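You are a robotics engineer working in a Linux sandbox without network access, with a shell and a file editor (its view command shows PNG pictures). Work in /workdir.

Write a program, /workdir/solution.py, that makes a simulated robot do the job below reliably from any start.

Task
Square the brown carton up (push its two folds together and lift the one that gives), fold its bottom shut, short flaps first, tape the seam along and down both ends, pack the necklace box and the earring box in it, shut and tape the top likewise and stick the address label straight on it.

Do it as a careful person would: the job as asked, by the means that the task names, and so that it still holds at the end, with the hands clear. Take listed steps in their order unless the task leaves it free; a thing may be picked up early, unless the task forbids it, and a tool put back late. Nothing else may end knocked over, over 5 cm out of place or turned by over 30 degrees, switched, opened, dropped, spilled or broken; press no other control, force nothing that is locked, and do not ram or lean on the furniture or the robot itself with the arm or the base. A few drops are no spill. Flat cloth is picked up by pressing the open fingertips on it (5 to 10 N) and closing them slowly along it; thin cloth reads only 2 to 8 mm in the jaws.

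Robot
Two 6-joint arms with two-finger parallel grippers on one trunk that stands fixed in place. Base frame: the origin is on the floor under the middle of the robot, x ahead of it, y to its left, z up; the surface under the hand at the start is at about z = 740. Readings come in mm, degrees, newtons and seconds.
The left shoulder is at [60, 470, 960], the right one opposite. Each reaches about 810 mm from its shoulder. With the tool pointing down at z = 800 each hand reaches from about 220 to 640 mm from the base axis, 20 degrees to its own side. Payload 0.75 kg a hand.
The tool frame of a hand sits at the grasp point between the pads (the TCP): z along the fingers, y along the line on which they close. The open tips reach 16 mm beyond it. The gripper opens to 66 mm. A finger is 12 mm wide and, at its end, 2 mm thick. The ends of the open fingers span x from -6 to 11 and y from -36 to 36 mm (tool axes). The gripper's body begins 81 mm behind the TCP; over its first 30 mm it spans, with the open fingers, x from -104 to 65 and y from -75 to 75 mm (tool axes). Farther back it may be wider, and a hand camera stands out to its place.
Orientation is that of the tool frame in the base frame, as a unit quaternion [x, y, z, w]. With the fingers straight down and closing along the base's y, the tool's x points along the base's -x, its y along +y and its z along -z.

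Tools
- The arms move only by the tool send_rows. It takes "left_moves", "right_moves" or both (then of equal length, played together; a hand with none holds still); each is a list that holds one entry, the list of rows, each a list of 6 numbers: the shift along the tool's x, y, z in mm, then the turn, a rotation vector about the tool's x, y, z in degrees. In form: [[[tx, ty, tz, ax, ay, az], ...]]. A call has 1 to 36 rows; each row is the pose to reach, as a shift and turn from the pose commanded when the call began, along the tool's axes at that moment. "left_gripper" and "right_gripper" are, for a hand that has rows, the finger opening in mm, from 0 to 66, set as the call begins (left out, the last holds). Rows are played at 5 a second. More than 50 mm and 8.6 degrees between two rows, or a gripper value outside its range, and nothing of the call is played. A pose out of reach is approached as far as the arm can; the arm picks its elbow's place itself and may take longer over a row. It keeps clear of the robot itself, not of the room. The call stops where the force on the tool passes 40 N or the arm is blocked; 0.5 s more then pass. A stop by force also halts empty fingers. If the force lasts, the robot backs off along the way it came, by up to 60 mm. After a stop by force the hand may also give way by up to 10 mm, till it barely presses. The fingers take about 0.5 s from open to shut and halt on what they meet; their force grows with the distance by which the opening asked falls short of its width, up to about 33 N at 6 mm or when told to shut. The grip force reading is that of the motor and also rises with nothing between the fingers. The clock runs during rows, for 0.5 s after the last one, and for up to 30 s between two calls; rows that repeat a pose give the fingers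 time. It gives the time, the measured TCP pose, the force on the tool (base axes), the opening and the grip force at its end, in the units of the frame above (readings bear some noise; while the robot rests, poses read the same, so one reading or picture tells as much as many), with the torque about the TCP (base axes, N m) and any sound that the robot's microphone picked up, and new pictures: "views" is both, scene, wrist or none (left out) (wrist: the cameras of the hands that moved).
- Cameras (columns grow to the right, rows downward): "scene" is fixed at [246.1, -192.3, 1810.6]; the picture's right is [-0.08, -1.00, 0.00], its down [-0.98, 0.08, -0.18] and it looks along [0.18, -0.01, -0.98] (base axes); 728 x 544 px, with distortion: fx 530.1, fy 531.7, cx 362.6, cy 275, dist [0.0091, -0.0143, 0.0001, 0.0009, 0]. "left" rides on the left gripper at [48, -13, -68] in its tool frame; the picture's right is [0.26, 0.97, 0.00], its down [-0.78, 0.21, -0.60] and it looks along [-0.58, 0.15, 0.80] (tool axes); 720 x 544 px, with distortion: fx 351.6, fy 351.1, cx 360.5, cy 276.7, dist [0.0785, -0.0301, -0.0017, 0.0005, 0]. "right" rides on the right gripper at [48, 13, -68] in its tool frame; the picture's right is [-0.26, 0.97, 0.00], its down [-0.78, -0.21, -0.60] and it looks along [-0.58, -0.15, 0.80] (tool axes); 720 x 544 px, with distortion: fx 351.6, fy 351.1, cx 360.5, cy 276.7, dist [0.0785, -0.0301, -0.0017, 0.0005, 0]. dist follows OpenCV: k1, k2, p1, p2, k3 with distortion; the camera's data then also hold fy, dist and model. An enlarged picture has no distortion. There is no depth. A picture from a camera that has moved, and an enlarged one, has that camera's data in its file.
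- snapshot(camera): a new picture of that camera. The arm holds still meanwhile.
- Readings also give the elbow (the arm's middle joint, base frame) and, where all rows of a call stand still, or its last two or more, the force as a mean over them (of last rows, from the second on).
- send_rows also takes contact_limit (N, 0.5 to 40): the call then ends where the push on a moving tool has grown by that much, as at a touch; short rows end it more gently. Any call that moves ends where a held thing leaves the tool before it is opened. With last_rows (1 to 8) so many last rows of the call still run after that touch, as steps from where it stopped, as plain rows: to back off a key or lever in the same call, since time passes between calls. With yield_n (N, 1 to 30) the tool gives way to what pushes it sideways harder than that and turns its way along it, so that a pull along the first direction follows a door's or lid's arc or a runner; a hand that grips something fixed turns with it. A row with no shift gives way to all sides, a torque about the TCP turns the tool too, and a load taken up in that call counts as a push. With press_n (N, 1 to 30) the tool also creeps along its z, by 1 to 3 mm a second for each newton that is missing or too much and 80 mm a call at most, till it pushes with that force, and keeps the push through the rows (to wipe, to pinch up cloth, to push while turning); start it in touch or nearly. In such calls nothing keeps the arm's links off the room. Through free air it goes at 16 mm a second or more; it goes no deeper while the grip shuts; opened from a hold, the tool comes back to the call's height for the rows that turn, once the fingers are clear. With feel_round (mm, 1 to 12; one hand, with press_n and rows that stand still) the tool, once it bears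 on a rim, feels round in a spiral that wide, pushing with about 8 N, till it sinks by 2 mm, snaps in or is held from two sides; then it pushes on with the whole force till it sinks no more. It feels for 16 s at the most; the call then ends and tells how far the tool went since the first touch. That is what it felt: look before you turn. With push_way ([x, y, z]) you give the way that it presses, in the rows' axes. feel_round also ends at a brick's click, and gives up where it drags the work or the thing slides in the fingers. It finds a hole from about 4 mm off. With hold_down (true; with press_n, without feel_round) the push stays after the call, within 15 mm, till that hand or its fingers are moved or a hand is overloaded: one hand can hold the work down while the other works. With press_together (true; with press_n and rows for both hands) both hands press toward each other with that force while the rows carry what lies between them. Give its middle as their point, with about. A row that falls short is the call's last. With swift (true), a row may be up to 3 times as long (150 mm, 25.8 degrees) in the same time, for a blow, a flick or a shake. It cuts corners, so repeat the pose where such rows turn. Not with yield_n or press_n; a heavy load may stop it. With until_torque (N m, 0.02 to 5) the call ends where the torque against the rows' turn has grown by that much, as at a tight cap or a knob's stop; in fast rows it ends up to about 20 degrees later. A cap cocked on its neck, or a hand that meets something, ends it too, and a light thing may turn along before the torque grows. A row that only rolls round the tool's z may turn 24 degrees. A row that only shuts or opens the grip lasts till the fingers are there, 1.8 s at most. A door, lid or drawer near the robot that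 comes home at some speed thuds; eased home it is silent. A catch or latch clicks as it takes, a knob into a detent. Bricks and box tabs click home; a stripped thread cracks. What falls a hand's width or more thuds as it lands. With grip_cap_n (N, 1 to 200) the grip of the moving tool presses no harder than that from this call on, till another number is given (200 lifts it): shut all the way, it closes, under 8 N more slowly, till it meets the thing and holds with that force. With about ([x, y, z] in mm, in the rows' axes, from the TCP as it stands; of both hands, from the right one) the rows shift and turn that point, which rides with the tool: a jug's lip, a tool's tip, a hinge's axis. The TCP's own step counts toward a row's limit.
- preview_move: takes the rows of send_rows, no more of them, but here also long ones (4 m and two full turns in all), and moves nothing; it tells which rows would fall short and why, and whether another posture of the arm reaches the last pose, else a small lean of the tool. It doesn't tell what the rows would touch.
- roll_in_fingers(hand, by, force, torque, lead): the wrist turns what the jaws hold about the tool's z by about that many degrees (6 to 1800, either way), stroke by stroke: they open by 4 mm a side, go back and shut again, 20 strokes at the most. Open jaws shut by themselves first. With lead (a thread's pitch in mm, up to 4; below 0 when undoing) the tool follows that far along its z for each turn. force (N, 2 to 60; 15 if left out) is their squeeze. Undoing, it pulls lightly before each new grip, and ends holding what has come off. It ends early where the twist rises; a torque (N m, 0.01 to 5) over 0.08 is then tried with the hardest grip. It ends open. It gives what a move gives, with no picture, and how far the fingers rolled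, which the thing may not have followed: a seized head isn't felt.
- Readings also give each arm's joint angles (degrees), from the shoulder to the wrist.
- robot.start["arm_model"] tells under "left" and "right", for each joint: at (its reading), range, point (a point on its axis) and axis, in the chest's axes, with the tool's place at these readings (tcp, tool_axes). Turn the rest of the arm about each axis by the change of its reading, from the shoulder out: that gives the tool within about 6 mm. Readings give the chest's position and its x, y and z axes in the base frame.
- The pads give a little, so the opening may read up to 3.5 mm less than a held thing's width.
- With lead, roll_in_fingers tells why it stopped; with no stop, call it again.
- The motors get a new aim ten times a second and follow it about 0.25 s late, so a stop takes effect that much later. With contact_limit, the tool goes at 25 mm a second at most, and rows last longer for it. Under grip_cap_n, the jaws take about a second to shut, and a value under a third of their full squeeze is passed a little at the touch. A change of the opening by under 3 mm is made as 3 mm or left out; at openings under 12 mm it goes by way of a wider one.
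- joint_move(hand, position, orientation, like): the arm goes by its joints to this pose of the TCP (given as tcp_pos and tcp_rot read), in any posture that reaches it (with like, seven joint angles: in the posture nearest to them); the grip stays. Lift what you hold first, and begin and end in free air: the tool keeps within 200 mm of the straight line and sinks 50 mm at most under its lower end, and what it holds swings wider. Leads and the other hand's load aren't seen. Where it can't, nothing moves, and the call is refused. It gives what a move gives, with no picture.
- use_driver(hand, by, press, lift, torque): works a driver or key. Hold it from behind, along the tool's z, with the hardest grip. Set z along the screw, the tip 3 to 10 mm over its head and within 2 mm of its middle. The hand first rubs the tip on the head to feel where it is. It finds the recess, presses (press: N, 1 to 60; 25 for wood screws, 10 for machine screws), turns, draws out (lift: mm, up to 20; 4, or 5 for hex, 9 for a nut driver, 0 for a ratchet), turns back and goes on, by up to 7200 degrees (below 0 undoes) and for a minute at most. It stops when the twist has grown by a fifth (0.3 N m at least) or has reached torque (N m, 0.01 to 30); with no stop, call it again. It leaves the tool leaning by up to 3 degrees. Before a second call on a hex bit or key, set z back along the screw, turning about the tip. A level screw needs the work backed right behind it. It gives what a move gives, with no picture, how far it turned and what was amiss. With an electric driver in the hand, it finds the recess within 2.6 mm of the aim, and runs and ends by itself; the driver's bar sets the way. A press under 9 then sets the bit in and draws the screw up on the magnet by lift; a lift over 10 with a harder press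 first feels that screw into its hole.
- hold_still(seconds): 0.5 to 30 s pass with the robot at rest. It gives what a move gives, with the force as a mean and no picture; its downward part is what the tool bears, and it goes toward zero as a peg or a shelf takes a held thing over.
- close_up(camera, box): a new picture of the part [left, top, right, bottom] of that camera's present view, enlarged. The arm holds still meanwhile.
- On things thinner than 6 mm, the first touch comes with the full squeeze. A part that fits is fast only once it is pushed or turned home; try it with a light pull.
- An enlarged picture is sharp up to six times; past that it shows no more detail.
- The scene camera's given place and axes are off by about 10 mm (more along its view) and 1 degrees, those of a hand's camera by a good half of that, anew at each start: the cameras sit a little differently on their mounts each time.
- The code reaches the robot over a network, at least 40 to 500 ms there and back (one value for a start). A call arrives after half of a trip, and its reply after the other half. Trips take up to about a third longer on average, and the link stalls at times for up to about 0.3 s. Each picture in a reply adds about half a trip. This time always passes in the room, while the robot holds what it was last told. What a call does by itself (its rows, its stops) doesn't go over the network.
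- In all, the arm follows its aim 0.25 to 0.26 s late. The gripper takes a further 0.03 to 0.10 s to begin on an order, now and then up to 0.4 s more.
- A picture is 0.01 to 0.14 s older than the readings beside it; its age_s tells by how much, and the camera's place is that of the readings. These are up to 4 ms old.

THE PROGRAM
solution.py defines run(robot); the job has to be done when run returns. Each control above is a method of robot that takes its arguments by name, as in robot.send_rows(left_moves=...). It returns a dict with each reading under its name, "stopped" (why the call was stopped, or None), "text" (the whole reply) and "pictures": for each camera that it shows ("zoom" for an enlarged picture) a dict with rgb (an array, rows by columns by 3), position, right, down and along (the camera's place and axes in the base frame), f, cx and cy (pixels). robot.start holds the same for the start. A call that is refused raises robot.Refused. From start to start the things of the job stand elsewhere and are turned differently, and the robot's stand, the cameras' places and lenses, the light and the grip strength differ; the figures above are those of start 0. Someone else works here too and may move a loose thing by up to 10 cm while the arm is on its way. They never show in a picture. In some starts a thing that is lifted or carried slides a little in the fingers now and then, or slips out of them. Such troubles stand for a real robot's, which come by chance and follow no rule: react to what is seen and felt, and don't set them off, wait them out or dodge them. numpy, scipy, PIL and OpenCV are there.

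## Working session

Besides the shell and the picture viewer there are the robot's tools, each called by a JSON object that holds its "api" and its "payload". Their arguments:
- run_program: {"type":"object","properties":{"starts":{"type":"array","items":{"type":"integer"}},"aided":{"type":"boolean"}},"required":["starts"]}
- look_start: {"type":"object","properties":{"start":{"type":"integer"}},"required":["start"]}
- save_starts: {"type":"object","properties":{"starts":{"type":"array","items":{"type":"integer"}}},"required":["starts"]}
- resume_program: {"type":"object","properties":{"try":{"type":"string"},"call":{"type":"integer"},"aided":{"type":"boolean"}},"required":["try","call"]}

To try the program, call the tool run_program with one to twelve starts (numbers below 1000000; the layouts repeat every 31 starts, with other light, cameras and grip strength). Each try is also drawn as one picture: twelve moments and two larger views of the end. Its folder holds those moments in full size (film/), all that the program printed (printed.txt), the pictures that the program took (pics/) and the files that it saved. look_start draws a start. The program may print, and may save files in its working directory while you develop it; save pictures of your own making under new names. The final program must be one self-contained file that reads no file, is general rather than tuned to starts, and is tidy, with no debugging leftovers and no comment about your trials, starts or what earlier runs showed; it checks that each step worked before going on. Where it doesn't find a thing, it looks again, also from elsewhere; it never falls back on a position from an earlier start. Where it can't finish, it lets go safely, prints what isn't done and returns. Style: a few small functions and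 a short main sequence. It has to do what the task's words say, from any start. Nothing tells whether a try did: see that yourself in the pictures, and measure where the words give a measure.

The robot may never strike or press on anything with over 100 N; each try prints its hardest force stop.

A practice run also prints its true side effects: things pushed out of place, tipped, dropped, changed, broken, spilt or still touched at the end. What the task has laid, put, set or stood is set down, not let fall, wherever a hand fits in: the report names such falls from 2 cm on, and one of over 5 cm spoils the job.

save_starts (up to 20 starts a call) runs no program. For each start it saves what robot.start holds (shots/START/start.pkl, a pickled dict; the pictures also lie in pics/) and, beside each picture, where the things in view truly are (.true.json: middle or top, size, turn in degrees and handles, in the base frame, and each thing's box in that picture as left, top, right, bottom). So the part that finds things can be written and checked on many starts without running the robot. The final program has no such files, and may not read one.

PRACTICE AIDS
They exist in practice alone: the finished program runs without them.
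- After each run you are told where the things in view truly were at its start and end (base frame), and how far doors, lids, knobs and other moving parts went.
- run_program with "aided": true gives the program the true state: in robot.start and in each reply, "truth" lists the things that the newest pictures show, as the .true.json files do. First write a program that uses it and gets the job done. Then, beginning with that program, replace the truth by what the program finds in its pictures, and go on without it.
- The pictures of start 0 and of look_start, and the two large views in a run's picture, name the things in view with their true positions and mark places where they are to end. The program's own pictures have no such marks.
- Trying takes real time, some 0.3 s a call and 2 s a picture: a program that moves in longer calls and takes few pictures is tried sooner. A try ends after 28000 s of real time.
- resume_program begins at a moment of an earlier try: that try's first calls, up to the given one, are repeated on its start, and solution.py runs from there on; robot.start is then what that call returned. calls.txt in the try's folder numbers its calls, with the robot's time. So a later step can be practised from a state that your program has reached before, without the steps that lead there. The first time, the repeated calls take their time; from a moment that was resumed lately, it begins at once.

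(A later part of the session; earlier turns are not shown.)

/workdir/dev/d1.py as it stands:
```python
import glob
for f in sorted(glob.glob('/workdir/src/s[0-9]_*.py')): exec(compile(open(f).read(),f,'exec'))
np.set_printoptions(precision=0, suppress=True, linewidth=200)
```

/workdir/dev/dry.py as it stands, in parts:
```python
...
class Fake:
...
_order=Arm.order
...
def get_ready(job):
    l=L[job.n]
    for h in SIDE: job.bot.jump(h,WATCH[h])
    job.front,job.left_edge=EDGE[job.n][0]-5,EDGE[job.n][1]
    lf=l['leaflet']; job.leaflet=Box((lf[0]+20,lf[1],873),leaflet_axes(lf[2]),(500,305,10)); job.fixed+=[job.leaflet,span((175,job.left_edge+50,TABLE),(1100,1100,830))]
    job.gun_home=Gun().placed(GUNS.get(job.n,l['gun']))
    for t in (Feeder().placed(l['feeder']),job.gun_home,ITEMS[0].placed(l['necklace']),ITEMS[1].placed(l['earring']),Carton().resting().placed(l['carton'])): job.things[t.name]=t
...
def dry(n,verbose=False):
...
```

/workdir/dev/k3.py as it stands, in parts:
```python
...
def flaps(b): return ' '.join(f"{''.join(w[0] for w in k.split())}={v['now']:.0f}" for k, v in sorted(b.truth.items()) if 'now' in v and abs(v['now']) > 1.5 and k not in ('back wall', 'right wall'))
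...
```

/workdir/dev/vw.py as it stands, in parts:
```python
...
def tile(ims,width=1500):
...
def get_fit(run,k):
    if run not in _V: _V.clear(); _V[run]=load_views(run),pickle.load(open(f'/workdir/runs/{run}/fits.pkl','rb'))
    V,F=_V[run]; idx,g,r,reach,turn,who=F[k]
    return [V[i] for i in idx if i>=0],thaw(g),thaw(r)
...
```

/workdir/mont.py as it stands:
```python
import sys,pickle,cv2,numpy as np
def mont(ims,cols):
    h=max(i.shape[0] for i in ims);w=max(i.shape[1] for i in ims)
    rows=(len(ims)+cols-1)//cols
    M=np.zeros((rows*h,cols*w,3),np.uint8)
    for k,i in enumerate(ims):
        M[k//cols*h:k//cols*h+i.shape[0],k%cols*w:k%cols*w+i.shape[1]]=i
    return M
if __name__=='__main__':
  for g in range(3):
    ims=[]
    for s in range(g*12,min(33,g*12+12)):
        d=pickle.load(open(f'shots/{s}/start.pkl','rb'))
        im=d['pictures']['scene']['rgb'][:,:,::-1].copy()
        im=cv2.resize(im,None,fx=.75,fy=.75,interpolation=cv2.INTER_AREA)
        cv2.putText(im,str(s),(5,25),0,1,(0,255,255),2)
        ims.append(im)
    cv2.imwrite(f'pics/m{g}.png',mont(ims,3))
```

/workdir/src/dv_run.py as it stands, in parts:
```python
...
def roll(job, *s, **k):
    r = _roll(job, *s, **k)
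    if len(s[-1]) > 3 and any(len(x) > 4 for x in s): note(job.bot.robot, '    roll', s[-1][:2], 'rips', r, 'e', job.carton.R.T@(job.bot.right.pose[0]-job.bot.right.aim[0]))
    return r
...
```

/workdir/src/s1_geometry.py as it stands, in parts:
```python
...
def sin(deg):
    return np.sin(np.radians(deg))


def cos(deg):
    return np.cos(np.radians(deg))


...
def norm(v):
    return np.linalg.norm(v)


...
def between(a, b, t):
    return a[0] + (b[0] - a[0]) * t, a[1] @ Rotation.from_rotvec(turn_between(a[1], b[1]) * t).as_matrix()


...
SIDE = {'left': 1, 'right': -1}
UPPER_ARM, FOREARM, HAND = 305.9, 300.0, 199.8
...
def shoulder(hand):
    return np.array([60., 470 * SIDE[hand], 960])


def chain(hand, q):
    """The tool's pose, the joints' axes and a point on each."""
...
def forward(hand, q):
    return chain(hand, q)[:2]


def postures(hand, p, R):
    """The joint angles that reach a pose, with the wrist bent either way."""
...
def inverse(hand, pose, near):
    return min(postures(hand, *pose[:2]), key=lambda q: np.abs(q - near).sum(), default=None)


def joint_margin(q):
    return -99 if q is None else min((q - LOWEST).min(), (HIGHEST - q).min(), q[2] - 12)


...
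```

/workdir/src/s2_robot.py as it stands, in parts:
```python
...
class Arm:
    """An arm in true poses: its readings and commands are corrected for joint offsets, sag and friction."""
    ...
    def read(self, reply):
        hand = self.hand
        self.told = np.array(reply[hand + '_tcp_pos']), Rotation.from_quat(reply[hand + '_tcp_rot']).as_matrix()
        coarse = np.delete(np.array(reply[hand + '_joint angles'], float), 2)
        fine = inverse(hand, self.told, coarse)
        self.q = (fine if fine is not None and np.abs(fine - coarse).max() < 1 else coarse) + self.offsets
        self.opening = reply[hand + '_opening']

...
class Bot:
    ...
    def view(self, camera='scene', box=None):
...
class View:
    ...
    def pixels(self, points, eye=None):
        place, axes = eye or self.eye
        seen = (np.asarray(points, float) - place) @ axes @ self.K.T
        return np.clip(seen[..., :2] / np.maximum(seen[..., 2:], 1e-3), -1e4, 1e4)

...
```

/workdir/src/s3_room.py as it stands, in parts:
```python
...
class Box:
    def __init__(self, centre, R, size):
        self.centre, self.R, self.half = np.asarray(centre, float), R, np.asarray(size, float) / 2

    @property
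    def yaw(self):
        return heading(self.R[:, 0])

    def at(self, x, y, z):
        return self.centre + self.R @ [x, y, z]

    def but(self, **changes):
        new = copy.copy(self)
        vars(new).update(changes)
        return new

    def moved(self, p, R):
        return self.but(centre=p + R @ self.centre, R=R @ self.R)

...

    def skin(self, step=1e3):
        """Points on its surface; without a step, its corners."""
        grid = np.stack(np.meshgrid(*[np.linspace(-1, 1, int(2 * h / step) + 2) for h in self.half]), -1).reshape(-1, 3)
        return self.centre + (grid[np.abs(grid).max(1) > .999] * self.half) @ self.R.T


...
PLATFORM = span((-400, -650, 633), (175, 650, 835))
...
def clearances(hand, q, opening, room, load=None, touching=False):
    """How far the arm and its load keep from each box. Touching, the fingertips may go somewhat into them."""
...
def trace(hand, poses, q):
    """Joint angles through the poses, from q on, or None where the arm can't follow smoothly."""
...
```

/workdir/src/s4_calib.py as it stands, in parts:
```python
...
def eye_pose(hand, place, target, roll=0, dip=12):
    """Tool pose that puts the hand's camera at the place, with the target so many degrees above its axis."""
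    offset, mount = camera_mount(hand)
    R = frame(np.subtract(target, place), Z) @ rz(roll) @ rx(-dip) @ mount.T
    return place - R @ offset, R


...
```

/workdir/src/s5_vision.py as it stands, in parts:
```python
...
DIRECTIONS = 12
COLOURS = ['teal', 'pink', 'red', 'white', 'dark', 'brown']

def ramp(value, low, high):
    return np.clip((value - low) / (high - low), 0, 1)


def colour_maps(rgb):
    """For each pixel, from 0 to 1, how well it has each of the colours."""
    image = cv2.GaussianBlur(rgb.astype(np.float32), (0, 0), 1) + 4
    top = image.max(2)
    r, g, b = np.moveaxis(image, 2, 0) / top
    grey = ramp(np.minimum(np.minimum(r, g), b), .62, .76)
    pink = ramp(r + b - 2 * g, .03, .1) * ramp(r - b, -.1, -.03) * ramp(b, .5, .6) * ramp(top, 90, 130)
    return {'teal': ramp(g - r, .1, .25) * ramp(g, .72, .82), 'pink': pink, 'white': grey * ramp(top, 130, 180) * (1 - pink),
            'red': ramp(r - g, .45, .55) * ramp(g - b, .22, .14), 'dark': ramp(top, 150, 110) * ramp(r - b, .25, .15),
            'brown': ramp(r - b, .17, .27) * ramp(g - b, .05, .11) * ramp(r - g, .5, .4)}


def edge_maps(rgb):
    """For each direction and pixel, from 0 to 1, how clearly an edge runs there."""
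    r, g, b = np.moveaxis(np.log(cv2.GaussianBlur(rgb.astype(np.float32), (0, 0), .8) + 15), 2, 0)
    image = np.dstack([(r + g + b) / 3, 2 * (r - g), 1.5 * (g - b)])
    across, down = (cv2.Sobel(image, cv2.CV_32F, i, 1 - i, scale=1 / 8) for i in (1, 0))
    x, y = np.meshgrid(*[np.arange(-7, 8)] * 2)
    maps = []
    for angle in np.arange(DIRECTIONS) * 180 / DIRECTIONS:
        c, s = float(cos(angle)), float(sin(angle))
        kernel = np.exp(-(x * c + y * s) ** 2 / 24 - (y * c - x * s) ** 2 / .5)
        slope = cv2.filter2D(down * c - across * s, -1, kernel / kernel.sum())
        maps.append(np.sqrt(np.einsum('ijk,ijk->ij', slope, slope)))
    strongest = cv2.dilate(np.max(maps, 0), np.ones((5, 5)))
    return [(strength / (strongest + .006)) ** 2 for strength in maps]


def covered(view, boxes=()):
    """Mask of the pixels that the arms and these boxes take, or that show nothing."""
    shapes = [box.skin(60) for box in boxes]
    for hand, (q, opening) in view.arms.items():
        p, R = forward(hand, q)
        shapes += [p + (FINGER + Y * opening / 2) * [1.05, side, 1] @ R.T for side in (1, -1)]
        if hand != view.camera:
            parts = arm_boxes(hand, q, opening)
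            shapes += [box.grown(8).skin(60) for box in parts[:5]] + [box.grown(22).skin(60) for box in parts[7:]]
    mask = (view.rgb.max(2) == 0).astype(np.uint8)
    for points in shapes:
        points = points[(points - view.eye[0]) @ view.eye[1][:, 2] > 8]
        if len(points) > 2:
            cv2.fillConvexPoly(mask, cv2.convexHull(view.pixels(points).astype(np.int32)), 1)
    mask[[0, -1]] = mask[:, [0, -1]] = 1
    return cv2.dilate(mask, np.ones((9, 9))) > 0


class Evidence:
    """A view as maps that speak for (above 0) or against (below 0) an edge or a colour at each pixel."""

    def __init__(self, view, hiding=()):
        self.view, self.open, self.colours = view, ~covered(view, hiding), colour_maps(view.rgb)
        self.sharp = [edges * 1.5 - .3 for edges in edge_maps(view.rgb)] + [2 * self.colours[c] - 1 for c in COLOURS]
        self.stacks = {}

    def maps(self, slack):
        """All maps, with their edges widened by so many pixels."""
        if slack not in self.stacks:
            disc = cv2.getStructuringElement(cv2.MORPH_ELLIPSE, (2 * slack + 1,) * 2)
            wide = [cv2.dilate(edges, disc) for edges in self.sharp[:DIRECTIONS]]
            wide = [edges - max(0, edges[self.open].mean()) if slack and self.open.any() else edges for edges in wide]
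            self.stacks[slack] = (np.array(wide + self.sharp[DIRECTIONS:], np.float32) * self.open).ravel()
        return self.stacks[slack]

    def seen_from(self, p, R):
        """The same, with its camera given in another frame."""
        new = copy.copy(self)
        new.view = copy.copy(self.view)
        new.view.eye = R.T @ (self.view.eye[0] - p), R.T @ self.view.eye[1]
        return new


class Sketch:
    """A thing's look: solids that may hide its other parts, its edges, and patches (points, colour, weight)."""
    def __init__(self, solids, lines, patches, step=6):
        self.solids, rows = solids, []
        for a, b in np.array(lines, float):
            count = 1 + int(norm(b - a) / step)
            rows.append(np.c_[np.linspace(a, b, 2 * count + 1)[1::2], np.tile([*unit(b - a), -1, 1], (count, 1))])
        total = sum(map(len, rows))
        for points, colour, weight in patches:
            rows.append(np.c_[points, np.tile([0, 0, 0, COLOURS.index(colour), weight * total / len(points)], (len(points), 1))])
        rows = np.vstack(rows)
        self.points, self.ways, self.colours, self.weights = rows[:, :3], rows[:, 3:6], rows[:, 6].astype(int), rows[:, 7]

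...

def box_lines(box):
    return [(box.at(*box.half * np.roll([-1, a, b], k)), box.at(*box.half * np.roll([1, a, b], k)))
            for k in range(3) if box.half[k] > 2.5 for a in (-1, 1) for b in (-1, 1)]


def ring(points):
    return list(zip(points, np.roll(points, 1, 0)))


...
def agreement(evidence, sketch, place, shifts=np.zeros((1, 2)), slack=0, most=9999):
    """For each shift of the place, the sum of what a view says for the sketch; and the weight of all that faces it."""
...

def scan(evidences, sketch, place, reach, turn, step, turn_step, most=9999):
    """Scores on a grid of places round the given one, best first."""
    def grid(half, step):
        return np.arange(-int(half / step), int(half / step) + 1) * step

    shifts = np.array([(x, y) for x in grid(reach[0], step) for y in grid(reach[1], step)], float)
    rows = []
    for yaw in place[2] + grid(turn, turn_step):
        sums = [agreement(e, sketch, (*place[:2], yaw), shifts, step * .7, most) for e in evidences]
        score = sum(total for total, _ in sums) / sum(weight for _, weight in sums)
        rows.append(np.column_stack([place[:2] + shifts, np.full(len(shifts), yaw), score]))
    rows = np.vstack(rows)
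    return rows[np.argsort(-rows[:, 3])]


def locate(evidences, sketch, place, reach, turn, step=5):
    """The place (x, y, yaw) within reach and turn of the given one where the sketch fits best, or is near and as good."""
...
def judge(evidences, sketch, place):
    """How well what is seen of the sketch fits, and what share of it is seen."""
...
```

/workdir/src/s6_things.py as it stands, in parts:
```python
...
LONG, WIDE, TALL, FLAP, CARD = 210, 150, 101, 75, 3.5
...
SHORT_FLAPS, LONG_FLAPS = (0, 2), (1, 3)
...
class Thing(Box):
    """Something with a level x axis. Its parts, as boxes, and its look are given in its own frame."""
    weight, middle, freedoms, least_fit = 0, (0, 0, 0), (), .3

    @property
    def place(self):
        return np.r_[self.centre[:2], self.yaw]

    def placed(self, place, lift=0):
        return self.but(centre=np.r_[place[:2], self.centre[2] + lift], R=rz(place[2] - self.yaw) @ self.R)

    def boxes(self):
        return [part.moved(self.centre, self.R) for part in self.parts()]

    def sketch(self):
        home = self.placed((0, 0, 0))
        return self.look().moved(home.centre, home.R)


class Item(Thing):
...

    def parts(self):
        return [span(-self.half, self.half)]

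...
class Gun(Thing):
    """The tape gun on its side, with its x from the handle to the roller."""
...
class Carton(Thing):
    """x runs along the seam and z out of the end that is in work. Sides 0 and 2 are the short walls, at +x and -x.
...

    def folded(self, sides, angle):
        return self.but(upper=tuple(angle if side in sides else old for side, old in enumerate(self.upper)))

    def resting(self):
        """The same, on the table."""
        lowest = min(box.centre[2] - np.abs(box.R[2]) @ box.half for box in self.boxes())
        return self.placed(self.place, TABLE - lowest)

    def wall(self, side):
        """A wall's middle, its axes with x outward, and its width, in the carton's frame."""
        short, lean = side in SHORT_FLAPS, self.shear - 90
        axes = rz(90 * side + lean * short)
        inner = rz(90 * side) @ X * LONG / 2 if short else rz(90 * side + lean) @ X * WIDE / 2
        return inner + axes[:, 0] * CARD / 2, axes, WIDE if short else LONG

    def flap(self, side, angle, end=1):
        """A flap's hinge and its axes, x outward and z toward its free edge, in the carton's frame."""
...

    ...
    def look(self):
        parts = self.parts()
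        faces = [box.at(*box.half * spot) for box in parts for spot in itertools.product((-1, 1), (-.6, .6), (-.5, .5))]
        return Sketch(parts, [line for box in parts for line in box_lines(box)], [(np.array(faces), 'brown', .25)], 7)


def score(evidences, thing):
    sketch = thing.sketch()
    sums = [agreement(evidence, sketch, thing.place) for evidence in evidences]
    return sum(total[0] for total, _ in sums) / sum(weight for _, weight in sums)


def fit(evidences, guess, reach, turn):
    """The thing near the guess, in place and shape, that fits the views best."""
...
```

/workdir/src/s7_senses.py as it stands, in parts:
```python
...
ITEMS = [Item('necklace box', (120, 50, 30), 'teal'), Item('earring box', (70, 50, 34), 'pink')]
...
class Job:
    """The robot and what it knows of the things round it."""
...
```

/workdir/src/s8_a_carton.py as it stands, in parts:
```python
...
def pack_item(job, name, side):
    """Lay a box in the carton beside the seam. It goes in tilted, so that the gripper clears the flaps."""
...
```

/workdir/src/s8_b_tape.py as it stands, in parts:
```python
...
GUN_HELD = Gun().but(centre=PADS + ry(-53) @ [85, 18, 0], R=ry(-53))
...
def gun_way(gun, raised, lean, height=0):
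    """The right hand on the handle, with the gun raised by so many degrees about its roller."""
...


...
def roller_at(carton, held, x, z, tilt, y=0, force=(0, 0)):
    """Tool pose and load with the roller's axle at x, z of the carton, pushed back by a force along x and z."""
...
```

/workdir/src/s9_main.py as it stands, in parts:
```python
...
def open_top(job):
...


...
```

View /workdir/pics/a.png

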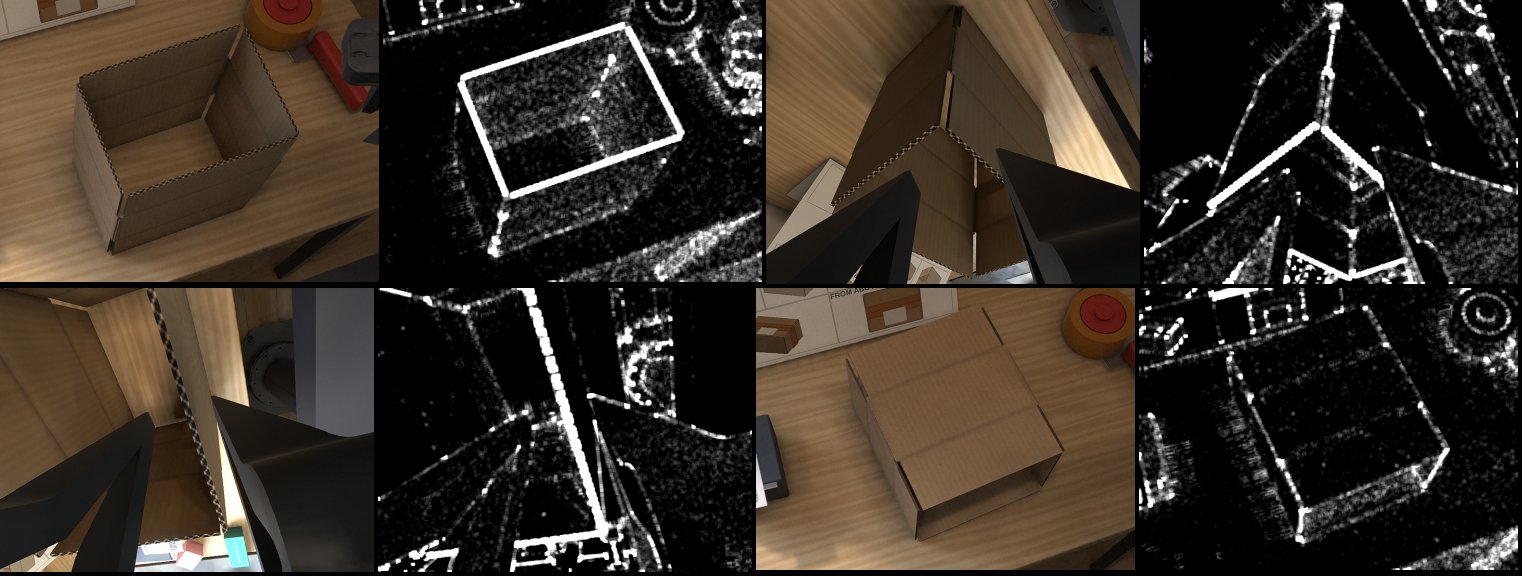

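```bash
cd /workdir; python3 - <<'E'
import re
p='src/s5_vision.py'; s=open(p).read()
s=s.replace("COLOURS = ['teal', 'pink', 'red', 'white', 'dark', 'brown']","COLOURS = ['ribbed', 'teal', 'pink', 'red', 'white', 'brown']")
s=s.replace("""            'red': ramp(r - g, .45, .55) * ramp(g - b, .22, .14), 'dark': ramp(top, 150, 110) * ramp(r - b, .25, .15),
""","""            'red': ramp(r - g, .45, .55) * ramp(g - b, .22, .14),
""")
a=s.index('def edge_maps'); b=s.index('def covered')
s=s[:a]+'''def edge_maps(rgb):
    """For each pixel, from 0 to 1, how clearly an edge runs there in each direction; last, a ribbed edge of card."""
    r, g, b = np.moveaxis(np.log(cv2.GaussianBlur(rgb.astype(np.float32), (0, 0), .8) + 15), 2, 0)
    image = cv2.merge([(r + g + b) / 3, 2 * (r - g), 1.5 * (g - b)])
    across, down = (cv2.Sobel(image, cv2.CV_32F, i, 1 - i, scale=1 / 8) for i in (1, 0))
    x, y = np.meshgrid(*[np.arange(-7, 8)] * 2)
    maps = []
    for angle in np.arange(DIRECTIONS) * 180 / DIRECTIONS:
        c, s = float(cos(angle)), float(sin(angle))
        kernel = np.exp(-(x * c + y * s) ** 2 / 24 - (y * c - x * s) ** 2 / .5)
        kernel = np.where(kernel > .13, kernel, 0)[np.ix_(kernel.max(1) > .13, kernel.max(0) > .13)]
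        slope = cv2.filter2D(cv2.addWeighted(down, c, across, -s, 0), -1, kernel / kernel.sum())
        maps.append(np.sqrt(cv2.transform(slope * slope, np.ones((1, 3)))))
    strongest = cv2.dilate(np.max(maps, 0), np.ones((5, 5))) + .006
    ribbed = ramp(np.sqrt(np.abs(cv2.cornerMinEigenVal(r, 7))), .04, .18)
    return [(strength / strongest) ** 2 for strength in maps] + [ribbed]


'''+s[b:]
a=s.index('    def __init__(self, view, hiding=()):'); b=s.index('    def seen_from(self, p, R):\n        """The same, with its camera')
s=s[:a]+'''    def __init__(self, view, hiding=()):
        self.view, self.open, self.stacks = view, ~covered(view, hiding), {}
        colours = colour_maps(view.rgb)
        self.edges, self.colours = [e * 1.5 - .3 for e in edge_maps(view.rgb)], [2 * colours[c] - 1 for c in COLOURS[1:]]

    def maps(self, slack):
        """All maps, with their edges widened by so many pixels."""
        if slack not in self.stacks:
            wide = [cv2.dilate(edges, np.ones((2 * slack + 1,) * 2)) for edges in self.edges]
            if slack:
                wide = [edges - max(0, cv2.mean(edges, self.open.view(np.uint8))[0]) for edges in wide]
            self.stacks[slack] = (np.array(wide + self.colours, np.float32) * self.open).ravel()
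        return self.stacks[slack]

'''+s[b:]
s=s.replace("scan(evidences, sketch, place, reach, turn, step, turn_step, most=9999)","scan(evidences, sketch, place, reach, turn, step, turn_step, most=9999)")
open(p,'w').write(s)
p='src/s6_things.py'; s=open(p).read()
a=s.index("        faces = [box.at(*box.half * spot)"); b=s.index('def score')
s=s[:a]+'''        faces = [box.at(*box.half * spot) for box in parts for spot in itertools.product((-1, 1), (-.6, .6), (-.5, .5))]
        rims = [np.linspace(box.at(*box.half * [0, -1, 1]), box.at(*box.half * [0, 1, 1]), 20)
                for box in parts if box.half[2] == FLAP / 2]
        return Sketch(parts, [line for box in parts for line in box_lines(box)],
                      [(np.array(faces), 'brown', .25), (np.vstack(rims), 'ribbed', .25)], 7)


'''+s[b:]
open(p,'w').write(s)
E
cat > dev/q1.py <<'E'
exec(open('/workdir/dev/vw.py').read())
import time,cProfile,pstats
pr=cProfile.Profile()
for k in (17,18,19):
    vs,g,r=get_fit('088_start5',k); pr.enable(); t0=time.time(); E=[Evidence(v) for v in vs]; t1=time.time(); r=fit(E,g[0],110,35); pr.disable(); print(k,r.place,r.upper,judge(E,r.sketch(),r.place),'%.1f %.1f'%(t1-t0,time.time()-t1))
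    for side in range(4): print('  ',side,[round(1000*(score(E,r.folded([side],a))-score(E,r.folded([side],0)))) for a in range(-24,25,3)])
pstats.Stats(pr).sort_stats('cumtime').print_stats(22)
E
python3 dev/q1.py | cut -c1-150
```

```text
17 [ 387.5 -219.2  -89.2] (0, 0, 0, 0) (np.float64(0.3939854073754285), np.float64(1.9817780872779456)) 0.9 5.9
   0 [-52, -51, -51, -43, -44, -43, -41, -24, 0, -33, -35, -34, -34, -35, -35, -35, -32]
   1 [-21, -20, -18, -20, -19, -20, -19, -10, 0, -25, -23, -21, -23, -24, -24, -24, -23]
   2 [-33, -34, -35, -35, -31, -26, -19, -15, 0, -15, -22, -24, -26, -27, -29, -28, -27]
   3 [-51, -47, -41, -37, -37, -37, -35, -27, 0, -27, -36, -36, -37, -36, -37, -36, -34]
18 [ 387.9 -218.4  -88.3] (18, 0, 0, 0) (np.float64(0.3806635533347716), np.float64(0.8869782971612531)) 0.7 5.6
   0 [0, 0, 0, 0, 0, 0, 0, 0, 0, 0, 0, 0, 0, 0, 0, 0, 0]
   1 [-9, -7, -7, -7, -8, -8, -11, -6, 0, -9, -9, -9, -9, -9, -10, -10, -8]
   2 [-19, -20, -18, -18, -19, -17, -17, -11, 0, -12, -13, -14, -14, -14, -15, -16, -14]
   3 [-23, -22, -20, -20, -22, -17, -15, -10, 0, -12, -13, -14, -16, -17, -18, -19, -24]
19 [415.9 -80.4 -49.7] (-3, 0, 0, 0) (np.float64(0.32865331179372376), np.float64(1.941051493025888)) 0.5 5.7
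   0 [-28, -29, -32, -33, -30, -29, -24, -4, 0, -38, -49, -50, -51, -50, -48, -48, -48]
   1 [-19, -22, -22, -19, -13, -15, -21, -13, 0, -19, -17, -17, -17, -16, -22, -24, -25]
   2 [-16, -16, -16, -13, -13, -14, -13, -7, 0, -4, -10, -13, -13, -13, -12, -12, -14]
   3 [-38, -38, -38, -35, -34, -31, -29, -25, 0, -11, -22, -27, -25, -23, -24, -28, -27]
         3407841 function calls (3358881 primitive calls) in 19.211 seconds

   Ordered by: cumulative time
   List reduced from 212 to 22 due to restriction <22>

   ncalls  tottime  percall  cumtime  percall filename:lineno(function)
        3    0.001    0.000   17.111    5.704 /workdir/src/s6_things.py:154(fit)
      274    0.001    0.000   10.341    0.038 {built-in method builtins.max}
      249    0.008    0.000   10.339    0.042 /workdir/src/s6_things.py:158(<lambda>)
      249    0.009    0.000   10.331    0.041 /workdir/src/s6_things.py:148(score)
     1575    1.769    0.001    8.762    0.006 /workdir/src/s5_vision.py:147(agreement)
      255    0.012    0.000    8.021    0.031 /workdir/src/s6_things.py:23(sketch)
      255    0.238    0.001    7.793    0.031 /workdir/src/s6_things.py:139(look)
        6    0.034    0.006    6.491    1.082 /workdir/src/s5_vision.py:177(locate)
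       36    0.046    0.001    6.423    0.178 /workdir/src/s5_vision.py:162(scan)
      255    0.582    0.002    4.499    0.018 /workdir/src/s5_vision.py:87(__init__)
     1575    0.570    0.000    4.096    0.003 /workdir/src/s5_vision.py:103(marks)
     1575    2.476    0.002    2.857    0.002 /workdir/src/s5_vision.py:137(in_sight)
     3060    0.469    0.000    2.410    0.001 /workdir/src/s5_vision.py:115(box_lines)
        9    0.080    0.009    2.101    0.233 /workdir/src/s5_vision.py:62(__init__)
     1575    0.635    0.000    1.351    0.001 /workdir/src/s5_vision.py:67(maps)
        9    0.285    0.032    1.300    0.144 /workdir/src/s5_vision.py:23(edge_maps)
    67947    1.090    0.000    1.090    0.000 {method 'reduce' of 'numpy.ufunc' objects}
     4725    0.297    0.000    0.840    0.000 /workdir/src/s5_vision.py:157(<genexpr>)
    50607    0.113    0.000    0.744    0.000 /workdir/src/s1_geometry.py:47(norm)
```

```bash
cd /workdir; python3 - <<'E'
p='src/s6_things.py'; s=open(p).read()
s=s.replace("weight, middle, freedoms, least_fit = 0, (0, 0, 0), (), .3","weight, middle, least_fit = 0, (0, 0, 0), .3")
s=s.replace('''    def sketch(self):
        home = self.placed((0, 0, 0))
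        return self.look().moved(home.centre, home.R)
''','''    def sketch(self, *focus):
        home = self.placed((0, 0, 0))
        return self.look(*focus).moved(home.centre, home.R)

    def shaped(self, evidences):
        """The same, in the shape that fits the views best."""
        return self
''')
a=s.index("    @property\n    def freedoms"); b=s.index("    def folded(self")
s=s[:a]+s[b:]
a=s.index("    def parts(self):\n        parts = []")
s=s[:a]+'''    def plate(self, side, angle, end=1):
        hinge, axes = self.flap(side, angle, end)
        return Box(hinge + axes[:, 2] * FLAP / 2, axes, (CARD, self.wall(side)[2] - 6, FLAP))

    def parts(self):
        walls = [Box(*self.wall(side)[:2], (CARD, self.wall(side)[2], TALL - 2 * CARD * (side in SHORT_FLAPS))) for side in range(4)]
        return walls + [self.plate(side, angle, end) for end, angles in ((1, self.upper), (-1, self.lower))
                        for side, angle in enumerate(angles) if angle is not None]

    def look(self, side=None):
        """The whole carton, or one of its upper flaps."""
        parts = self.parts()
        shown = parts if side is None else [self.plate(side, self.upper[side])]
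        spots, rim = np.array(list(itertools.product((-1, 1), (-.6, .6), (-.5, .5)))), np.linspace((0, -1, 1), (0, 1, 1), 20)
        return Sketch(parts, [line for box in shown for line in box_lines(box)],
                      [(np.vstack([box.spots(spots) for box in shown]), 'brown', .25),
                       (np.vstack([box.spots(rim) for box in shown[-8:]]), 'ribbed', .25 if side is None else .6)], 7)

    def shaped(self, evidences):
        carton = self
        if max(self.upper + self.lower) < 30:
            shears = set(np.clip(self.shear + np.arange(-12, 13, 2), 2, 135))
            carton = max((self.but(shear=shear).resting() for shear in shears), key=lambda each: score(evidences, each))
        for side in range(0 if self.lying else 4):
            def worth(angle):
                sketch = carton.folded([side], angle).sketch(side)
                said = sum(agreement(evidence, sketch, self.place)[0][0] for evidence in evidences)
                return said / sketch.weights.sum() - .002 * abs(angle - self.upper[side])

            angles = np.clip(self.upper[side] + np.arange(-48, 49, 3), -45, 130 if side in SHORT_FLAPS else 92)
            carton = carton.folded([side], max(set(angles), key=worth))
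        return carton


def score(evidences, thing):
    sketch = thing.sketch()
    sums = [agreement(evidence, sketch, thing.place) for evidence in evidences]
    return sum(total[0] for total, _ in sums) / sum(weight for _, weight in sums)


def fit(evidences, guess, reach, turn):
    """The thing near the guess, in place and shape, that fits the views best."""
    rough = guess.placed(locate(evidences, guess.sketch(), guess.place, reach, turn))
    thing = rough.shaped(evidences)
    return thing if thing is rough else thing.placed(locate(evidences, thing.sketch(), thing.place, 5, 3))
'''
open(p,'w').write(s)
p='src/s3_room.py'; s=open(p).read()
s=s.replace('''    def skin(self, step=1e3):''','''    def spots(self, shares):
        return self.centre + (shares * self.half) @ self.R.T

    def skin(self, step=1e3):''')
s=s.replace("return self.centre + (grid[np.abs(grid).max(1) > .999] * self.half) @ self.R.T","return self.spots(grid[np.abs(grid).max(1) > .999])")
open(p,'w').write(s)
p='src/s5_vision.py'; s=open(p).read()
a=s.index("        self.solids, rows = solids, []"); b=s.index("    def moved(self, p, R):")
s=s[:a]+'''        starts, ends = np.array(lines, float).transpose(1, 0, 2)
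        lengths = np.linalg.norm(ends - starts, axis=1)
        counts = 1 + (lengths / step).astype(int)
        line = np.repeat(np.arange(len(counts)), counts)
        ways = ((ends - starts) / lengths[:, None])[line]
        along = np.concatenate([np.arange(.5, count) for count in counts]) * (lengths / counts)[line]
        rows = [np.c_[starts[line] + ways * along[:, None], ways, np.tile([-1, 1], (len(line), 1))]]
        rows = np.vstack(rows + [np.c_[points, np.tile([0, 0, 0, COLOURS.index(colour), weight * len(line) / len(points)], (len(points), 1))]
                                 for points, colour, weight in patches])
        self.solids, self.points, self.ways = solids, rows[:, :3], rows[:, 3:6]
        self.colours, self.weights = rows[:, 6].astype(int), rows[:, 7]

'''+s[b:]
a=s.index("def box_lines"); b=s.index("def ring(")
s=s[:a]+'''def box_lines(box):
    return box.spots(CUBE_EDGES[box.half > 2.5].reshape(-1, 2, 3)).tolist()


'''+s[b:]
s=s.replace("COLOURS = ['ribbed', 'teal', 'pink', 'red', 'white', 'brown']\n","COLOURS = ['ribbed', 'teal', 'pink', 'red', 'white', 'brown']\nCUBE_EDGES = np.array([[np.roll([(-1, a, b), (1, a, b)], k, 1) for a in (-1, 1) for b in (-1, 1)] for k in range(3)])\n")
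open(p,'w').write(s)
E
python3 dev/q1.py | cut -c1-150 | grep -v "^   [0-3] \[" | head -24
```

```text
17 [ 388.2 -218.6  -89. ] (np.int64(0), np.int64(0), np.int64(0), np.int64(0)) (np.float64(0.361277527998838), np.float64(1.9821628364547008)) 1.0 4.3
18 [ 387.8 -218.4  -88.3] (np.int64(0), np.int64(0), np.int64(0), np.int64(0)) (np.float64(0.38114832701800166), np.float64(0.8849644754521782)) 0.8 4
19 [416.1 -80.3 -49.8] (np.int64(0), np.int64(0), np.int64(0), np.int64(0)) (np.float64(0.3356905459684434), np.float64(1.9449261957051334)) 0.7 3.6
         868017 function calls in 14.587 seconds

   Ordered by: cumulative time
   List reduced from 214 to 22 due to restriction <22>

   ncalls  tottime  percall  cumtime  percall filename:lineno(function)
        3    0.000    0.000   12.045    4.015 /workdir/src/s6_things.py:162(fit)
     2079    2.157    0.001    9.816    0.005 /workdir/src/s5_vision.py:149(agreement)
        6    0.040    0.007    7.657    1.276 /workdir/src/s5_vision.py:179(locate)
       36    0.060    0.002    7.578    0.210 /workdir/src/s5_vision.py:164(scan)
        3    0.001    0.000    4.352    1.451 /workdir/src/s6_things.py:140(shaped)
      271    0.009    0.000    4.350    0.016 {built-in method builtins.max}
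     2079    0.542    0.000    4.306    0.002 /workdir/src/s5_vision.py:106(marks)
      378    0.010    0.000    3.610    0.010 /workdir/src/s6_things.py:146(worth)
     2079    2.483    0.001    2.961    0.001 /workdir/src/s5_vision.py:139(in_sight)
        9    0.081    0.009    2.542    0.282 /workdir/src/s5_vision.py:63(__init__)
     1008    0.011    0.000    2.053    0.002 {built-in method builtins.sum}
     1512    0.009    0.000    2.041    0.001 /workdir/src/s6_things.py:148(<genexpr>)
      423    0.009    0.000    1.780    0.004 /workdir/src/s6_things.py:23(sketch)
        9    0.301    0.033    1.602    0.178 /workdir/src/s5_vision.py:24(edge_maps)
      423    0.026    0.000    1.489    0.004 /workdir/src/s6_things.py:131(look)
```

```bash
cd /workdir; cat > dev/d3.py <<'E'
exec(open('/workdir/dev/d1.py').read())
for h,s in SIDE.items():
    q=postures(h,*eye_pose(h,np.array([215,410*s-25,1240]),(430,-70,860),0,21))[0]; print(h,q,forward(h,q)[0],joint_margin(q))
def lift(gun): return [gun_way(gun,0,0)]+[gun_way(gun,*s) for s in ((15, 20), (30, 55), (42, 80), (50, 78), (62, 66))]+[gun_way(gun, 62, 66, 50), (gun_way(gun, 62, 66, 110)[0], gun_way(gun, 0, 37)[1])]
c=Carton().but(shear=90,R=np.eye(3),lower=(90,)*4,upper=(90,)*4).resting().placed((415,-50,-50))
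for y in (-400,-440,-480):
  for yaw in (0,10,20,30,40):
    row=[]
    for x in (400,430,460,490,520):
        g=Gun().placed((x,y,yaw)); P=lift(g)+[roller_at(c,GUN_HELD,130,110,0,-230)]
        P=[between(a,b,t) for a,b in zip(P,P[1:]) for t in (0,.25,.5,.75)]+P[-1:]
        w=trace('right',P,postures('right',*P[0])[0])
        row.append('      none      ' if w is None else 'm%3d b%3d r%4d c%3d'%(min(map(joint_margin,w)),np.abs(np.array(w)[:,4]).min(),np.abs(np.array(w)[:,3]).max(),min(clearances('right',q,22,[PLATFORM]).min() for q in w)))
    print(y,yaw,*row,sep=' | ')
g=Gun().placed((424,-465,16)); P=lift(g); q=postures('right',*P[0])[0]
for p in [between(a,b,t) for a,b in zip(P,P[1:]) for t in (0,.5)]: q=inverse('right',p,q); print(q,p[0])
E
OMP_NUM_THREADS=1 python3 dev/d3.py
```

```text
left [ 20. -35.  98.  25.  89. -54.] [ 250.  312. 1216.] 37.49893318385644
right [  4. -35.  98.  26.  97. -62.] [ 255. -368. 1209.] 29.271072939743377
-400 | 0 |       none       |       none       |       none       |       none       |       none      
-400 | 10 |       none       |       none       |       none       |       none       |       none      
-400 | 20 |       none       |       none       | m  3 b 13 r 152 c112 | m  4 b 13 r 152 c132 | m  6 b 13 r 151 c154
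-400 | 30 | m  5 b 21 r 132 c 91 | m  8 b 21 r 133 c105 | m 10 b 22 r 133 c124 | m 12 b 23 r 133 c145 | m 14 b 23 r 133 c161
-400 | 40 | m 11 b 27 r 116 c102 | m 14 b 29 r 116 c119 | m 16 b 29 r 117 c140 | m 19 b 31 r 117 c164 | m 22 b 32 r 117 c160
-440 | 0 |       none       |       none       |       none       |       none       |       none      
-440 | 10 |       none       |       none       |       none       |       none       |       none      
-440 | 20 | m  3 b 18 r 138 c 85 | m  5 b 18 r 140 c 96 | m  7 b 18 r 141 c112 | m  8 b 18 r 141 c132 | m 10 b 18 r 142 c154
-440 | 30 | m  9 b 26 r 120 c 91 | m 11 b 26 r 122 c105 | m 13 b 26 r 123 c124 | m 15 b 27 r 124 c145 | m 18 b 28 r 124 c161
-440 | 40 | m 14 b 29 r 106 c102 | m 17 b 31 r 108 c119 | m 19 b 33 r 109 c140 | m 22 b 34 r 109 c164 | m 25 b 36 r 110 c159
-480 | 0 |       none       |       none       |       none       |       none       |       none      
-480 | 10 |       none       | m  3 b 15 r 147 c 90 | m  4 b 14 r 149 c105 | m  5 b 14 r 150 c123 | m  6 b 13 r 151 c145
-480 | 20 | m  7 b 24 r 126 c 85 | m  9 b 23 r 128 c 96 | m 10 b 23 r 130 c112 | m 12 b 23 r 132 c132 | m 14 b 23 r 133 c154
-480 | 30 | m 12 b 28 r 110 c 91 | m 14 b 30 r 113 c105 | m 17 b 30 r 115 c124 | m 19 b 31 r 116 c145 | m 21 b 32 r 117 c160
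-480 | 40 | m 17 b 31 r  98 c102 | m 20 b 33 r 100 c119 | m 22 b 36 r 102 c140 | m 25 b 38 r 103 c163 | m 28 b 39 r 103 c159
[ -7.  15. 133.   0.  31. -23.] [ 351. -505.  777.]
[ -9.   7. 138.  10.  26. -34.] [ 357. -503.  807.]
[-12.  -1. 142.  25.  22. -50.] [ 363. -501.  837.]
[ -17.   -5.  149.   81.   20. -107.] [ 375. -498.  863.]
[ -22.   -5.  155.  118.   35. -148.] [ 387. -494.  889.]
[ -23.    1.  157.  131.   51. -162.] [ 402. -490.  906.]
[ -23.    9.  156.  139.   69. -170.] [ 417. -486.  923.]
[ -20.    6.  154.  140.   63. -167.] [ 429. -482.  933.]
[ -18.    3.  152.  140.   58. -164.] [ 442. -479.  943.]
[ -14.   -1.  146.  136.   43. -155.] [ 464. -472.  954.]
[ -11.   -3.  139.  127.   31. -142.] [ 485. -466.  966.]
[ -11.   -7.  137.  117.   27. -132.] [ 485. -466.  991.]
[ -11.  -10.  134.  107.   25. -120.] [ 485. -466. 1016.]
[ -8. -13. 121.  41.  29. -53.] [ 485. -466. 1046.]
```

```bash
cd /workdir; sed -i "s/'park'\*(J.gun_rest.place\[1\]!=J.gun_home.place\[1\])/'park'*int(J.gun_rest.place[1]!=J.gun_home.place[1])/" dev/dry.py; time OMP_NUM_THREADS=1 timeout 570 python3 dev/dry.py 21 9 8 5 18 25 23 1 7 3 20 15 11 2>&1 | cut -c1-250
```

```text
9 sq [ 465. -250.  -90.] w [415. -50. -50.] t [410. -90. -86.] park staged 1 3s FAIL square the carton: the left hand has no room to work ['drag_flat', 'engage', 'planner', 'init', '__init__']
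     low {} hits {}
21 sq [ 465. -310.  -60.] w [ 385. -130.  -50.] t [ 410. -210.  -86.] park staged 1 15s FAIL square the carton: the left hand has no room to work ['drag_flat', 'engage', 'planner', 'init', '__init__']
     low {} hits {}
5 sq [ 465. -280.  -90.] w [415. -80. -50.] t [ 410. -210.  -86.] park staged 1 35s FAIL pack the necklace box: the left hand has no room to work ['pack_item', 'engage', 'planner', 'init', '__init__']
     low {} hits {}
8 sq [ 465. -280.  -90.] w [395. -70. -50.] t [395. -90. -78.] park staged 2 60s 
     low {'pack_item.l': -7} hits {'square_up.l.label ': -3, 'stick_label.l.fixed': 1}
18 sq [ 465. -230.  -90.] w [415. -50. -50.] t [410. -90. -86.] park staged 1 48s 
     low {'pack_item.l': -5} hits {}
25 sq [ 465. -230.  -90.] w [415. -50. -50.] t [410. -90. -86.] park staged 1 48s 
     low {'pack_item.l': -5} hits {}
23 sq [ 465. -280.  -90.] w [415. -60. -50.] t [ 410. -105.  -86.]  staged 2 46s 
     low {'pack_item.l': -7} hits {}
7 sq [ 465. -200.  -90.] w [415. -50. -50.] t [410. -90. -86.] park staged 0 3s FAIL make room: the left hand has no room to work ['make_room', 'clear_the_way', 'set_item_down', 'init', '__init__']
     low {} hits {}
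1 sq [ 465. -220.  -90.] w [415. -50. -50.] t [410. -90. -86.] park staged 2 47s 
     low {'pack_item.l': -5} hits {'sweep': 3, 'stick_label.l.carton': -2}
3 sq [ 465. -260.  -90.] w [415. -50. -50.] t [410. -90. -86.] park staged 1 37s 
     low {'pack_item.l': -5} hits {'stick_label.l.carton': -2}
20 sq [ 465. -210.  -90.] w [415. -50. -50.] t [410. -90. -86.]  staged 2 39s 
     low {'pack_item.l': -5} hits {}
11 sq [ 465. -200.  -90.] w [425. -50. -50.] t [410. -90. -86.] park staged 0 18s FAIL tape the near half of the bottom: the right hand does not reach [ 339.   50. 1188.] ['tape_near_half', 'roll', 'go', 'follow']
     low {} hits {}
15 sq [ 465. -200.  -90.] w [415. -50. -50.] t [410. -90. -86.] park staged 1 48s 
     low {'pack_item.l': -5} hits {}
real	3m52.601s
user	7m2.549s
sys	0m12.564s
```

```bash
cd /workdir
cat > dev/d4.py <<'E'
src=open('/workdir/dev/dry.py').read().split("if __name__")[0]; exec(src)
def travel(bot,hand,q,room,opening=None):
    a=bot.arms[hand]; a.goal=a.q=q; a.command=a.aim
    if opening is not None: a.opening=opening
M={}
def order(self,q,load=np.zeros(6)):
    r=_order(self,q,load); d=605.9-norm(chain(self.hand,q)[3][3]-shoulder(self.hand)); d2=605.9-norm(r[0]-r[1][:,2]*HAND-shoulder(self.hand))
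    f=sys._getframe(1); fs=[]
    while f: fs.append(f.f_code.co_name); f=f.f_back
    if 'rise' not in fs: M[self.hand]=min(M.get(self.hand,99),d,d2)
    return r
Arm.order=order
def setup(place,top):
    global J
    J=Job(Fake(7)); J.n=7; J.k=J.rows=J.calls=J.looks=0; J.hits={}; J.plans=[]; get_ready(J); J.fixed=J.fixed[:3]
    J.things={'carton':Carton().but(shear=90,R=np.eye(3),lower=(90*top,)*4).resting().placed(place),'tape gun':Gun().placed((470,-600,0)),'necklace box':ITEMS[0].placed((380,300,0)),'earring box':ITEMS[1].placed((480,330,0))}
    J.raising_place=np.array([470,-460,32]); J.work_place=np.array(place)
def one(a):
    place,top=a; out=[]
    steps=[lambda j:(open_top(j),pack_item(j,'necklace box',1),pack_item(j,'earring box',-1))]*top+[fold_flaps,tape_far_half,tape_near_half]
    setup(place,top)
    for st in steps:
        M.clear(); J.plans=[]
        try: st(J); out.append('%3d/%3d/%3d'%(min(p[2] for p in J.plans),M.get('left',99),M.get('right',99)))
        except Trouble as e:
            out.append('   --'+str(e)[4]+'--   ')
            for a in J.bot.arms.values(): a.busy=False
            J.bot.left.held=None; J.things['carton']=J.carton.folded(range(4),0 if len(out)==1 and top else 90)
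    return '%s %s'%(place,' | '.join(out))
if __name__=='__main__':
    import multiprocessing as mp
    top=int(sys.argv[1]); P=eval(sys.argv[2])
    with mp.Pool(2) as p:
        for r in p.imap(one,[(x,top) for x in P]): print(r)
E
time OMP_NUM_THREADS=1 timeout 560 python3 dev/d4.py 0 "[(x,y,w) for w in (-42,-50,-58) for x in (380,410,440) for y in (-50,-85,-120)]"
```

```text
(380, -50, -42)  -4/ 99/ 31 |  10/ 52/ 12 |   4/ 42/ 25
(380, -85, -42)  -2/ 72/ 21 |  11/ 32/ 14 |   4/ 22/ 47
(380, -120, -42)  -2/ 75/ 33 |  11/ 54/ 14 |   3/ 15/ 61
(410, -50, -42)  -4/ 88/ 18 |    --r--    |   4/ 26/ 16
(410, -85, -42)  -4/ 93/ 45 |    --r--    |   3/ 22/ 31
(410, -120, -42)  -4/ 63/ 63 |    --r--    |   3/ 23/ 43
(440, -50, -42)  -4/ 72/ 28 |    --r--    |    --r--   
(440, -85, -42)  -4/ 79/ 22 |    --r--    |   3/ 27/ 12
(440, -120, -42)  -4/ 50/ 40 |    --r--    |   1/ 25/ 20
(380, -50, -50)  -1/ 99/ 18 |  10/ 79/ 57 |   4/ 23/ 10
(380, -85, -50)  -1/ 76/ 47 |  11/ 59/ 60 |   3/ 25/ 33
(380, -120, -50)  -1/ 82/ 60 |  11/ 36/ 60 |   3/ 24/ 56
(410, -50, -50)  -1/ 91/  5 |  11/ 54/ 32 |   3/ 23/  2
(410, -85, -50)  -1/ 62/ 23 |  11/ 35/ 35 |   3/ 24/ 24
(410, -120, -50)  -1/ 69/ 32 |   9/ 15/ 34 |   1/ 20/ 46
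(440, -50, -50)  -4/ 75/ 16 |  11/ 29/  7 |    --r--   
(440, -85, -50)  -4/ 47/ 18 |   8/ 11/  8 |   1/ 12/ 14
(440, -120, -50)  -4/ 55/ 44 |  -9/ 20/  7 |  -3/  4/ 36
(380, -50, -58)   0/ 99/  6 |  11/ 43/ 77 |    --r--   
(380, -85, -58)   0/ 78/ 35 |  11/ 24/ 90 |   3/ 11/ 17
(380, -120, -58)  -1/ 49/ 62 |   4/  3/ 99 |   1/  3/ 41
(410, -50, -58)   0/ 91/ 16 |  10/ 19/ 59 |    --r--   
(410, -85, -58)   0/ 63/ 20 |  -7/ 36/ 72 |    --l--   
(410, -120, -58)  -1/ 35/ 48 |  -9/ 15/ 78 |    --l--   
(440, -50, -58)  -1/ 75/ 19 |  -8/ 31/ 41 |    --r--   
(440, -85, -58)  -1/ 48/  5 | -11/ 12/ 53 |    --l--   
(440, -120, -58)  -1/ 56/ 32 | -24/ 26/ 53 |    --l--   
real	2m20.801s
user	2m33.237s
sys	0m15.519s
```

```bash
cd /workdir; time OMP_NUM_THREADS=1 timeout 560 python3 dev/d4.py 1 "[(x,y,w) for w in (-42,-50,-58) for x in (380,410,440) for y in (-20,-50,-85)]"
```

```text
(380, -20, -42)   1/  7/ 99 |   7/ 99/ 28 |   7/ 78/ 32 |   4/ 80/ 47
(380, -50, -42)  -3/ 26/ 99 |  10/ 99/ 28 |   8/ 63/ 35 |   4/ 59/ 69
(380, -85, -42)    --l--    |  -2/ 86/ 38 |  10/ 41/ 37 |   3/ 57/ 94
(410, -20, -42)  -1/ 34/ 99 |   6/ 99/ 15 |   7/ 51/  4 |   4/ 58/ 38
(410, -50, -42)  -6/ 13/ 99 |   7/ 99/ 39 |   8/ 94/  7 |   4/ 42/ 60
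(410, -85, -42)    --l--    |  -4/ 73/ 20 |  10/ 70/  9 |   3/ 38/ 77
(440, -20, -42)  -4/ 22/ 99 |   3/ 99/  7 |    --r--    |   3/ 39/ 27
(440, -50, -42)    --l--    |  -4/ 87/ 25 |    --r--    |   3/ 42/ 42
(440, -85, -42)    --l--    |  -4/ 58/ 45 |    --r--    |   1/ 41/ 53
(380, -20, -50)   1/ 32/ 99 |   4/ 99/ 15 |   9/ 99/ 85 |   4/ 57/ 29
(380, -50, -50)  -2/ 14/ 99 |   5/ 99/ 41 |   9/ 89/ 87 |   4/ 41/ 52
(380, -85, -50)  -8/  3/ 99 |   6/ 91/ 71 |   8/ 69/ 88 |   3/ 42/ 78
(410, -20, -50)   0/ 43/ 99 |   6/ 99/ 22 |   9/ 78/ 57 |   4/ 32/ 21
(410, -50, -50)  -4/ 18/ 99 |   6/ 99/ 27 |   9/ 63/ 59 |   3/ 45/ 43
(410, -85, -50)    --l--    |  -2/ 77/ 38 |  10/ 48/ 59 |   1/ 42/ 69
(440, -20, -50)  -3/ 27/ 99 |   6/ 99/ 20 |   9/ 51/ 28 |   3/ 34/ 11
(440, -50, -50)  -8/  3/ 99 |   6/ 87/ 13 |   8/ 37/ 31 |   1/ 34/ 33
(440, -85, -50)    --l--    |  -4/ 61/ 20 |   7/ 23/ 31 |  -1/ 30/ 58
(380, -20, -58)   2/ 60/ 99 |   6/ 99/ 35 |  10/ 66/ 99 |   4/ 24/  6
(380, -50, -58)  -1/ 37/ 99 |   6/ 99/ 29 |  10/ 51/ 99 |   3/ 35/ 31
(380, -85, -58)  -7/  8/ 99 |   6/ 90/ 58 |   7/ 32/ 99 |   1/ 29/ 59
(410, -20, -58)   0/ 42/ 99 |   6/ 99/ 22 |   8/ 40/ 91 |    --r--   
(410, -50, -58)  -3/ 20/ 99 |   6/ 99/ 15 |   6/ 25/ 99 |   1/ 22/ 23
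(410, -85, -58)    --l--    |  -1/ 77/ 44 |   3/ 12/ 99 |  -2/ 13/ 51
(440, -20, -58)  -2/ 22/ 99 |   6/ 99/  8 |   2/ 13/ 72 |    --r--   
(440, -50, -58)  -8/  2/ 99 |   6/ 87/ 34 | -10/ 38/ 84 |  -2/  3/ 14
(440, -85, -58)    --l--    |  -1/ 61/ 28 | -12/ 25/ 84 |    --l--   
real	2m41.002s
user	3m17.252s
sys	0m15.866s
```

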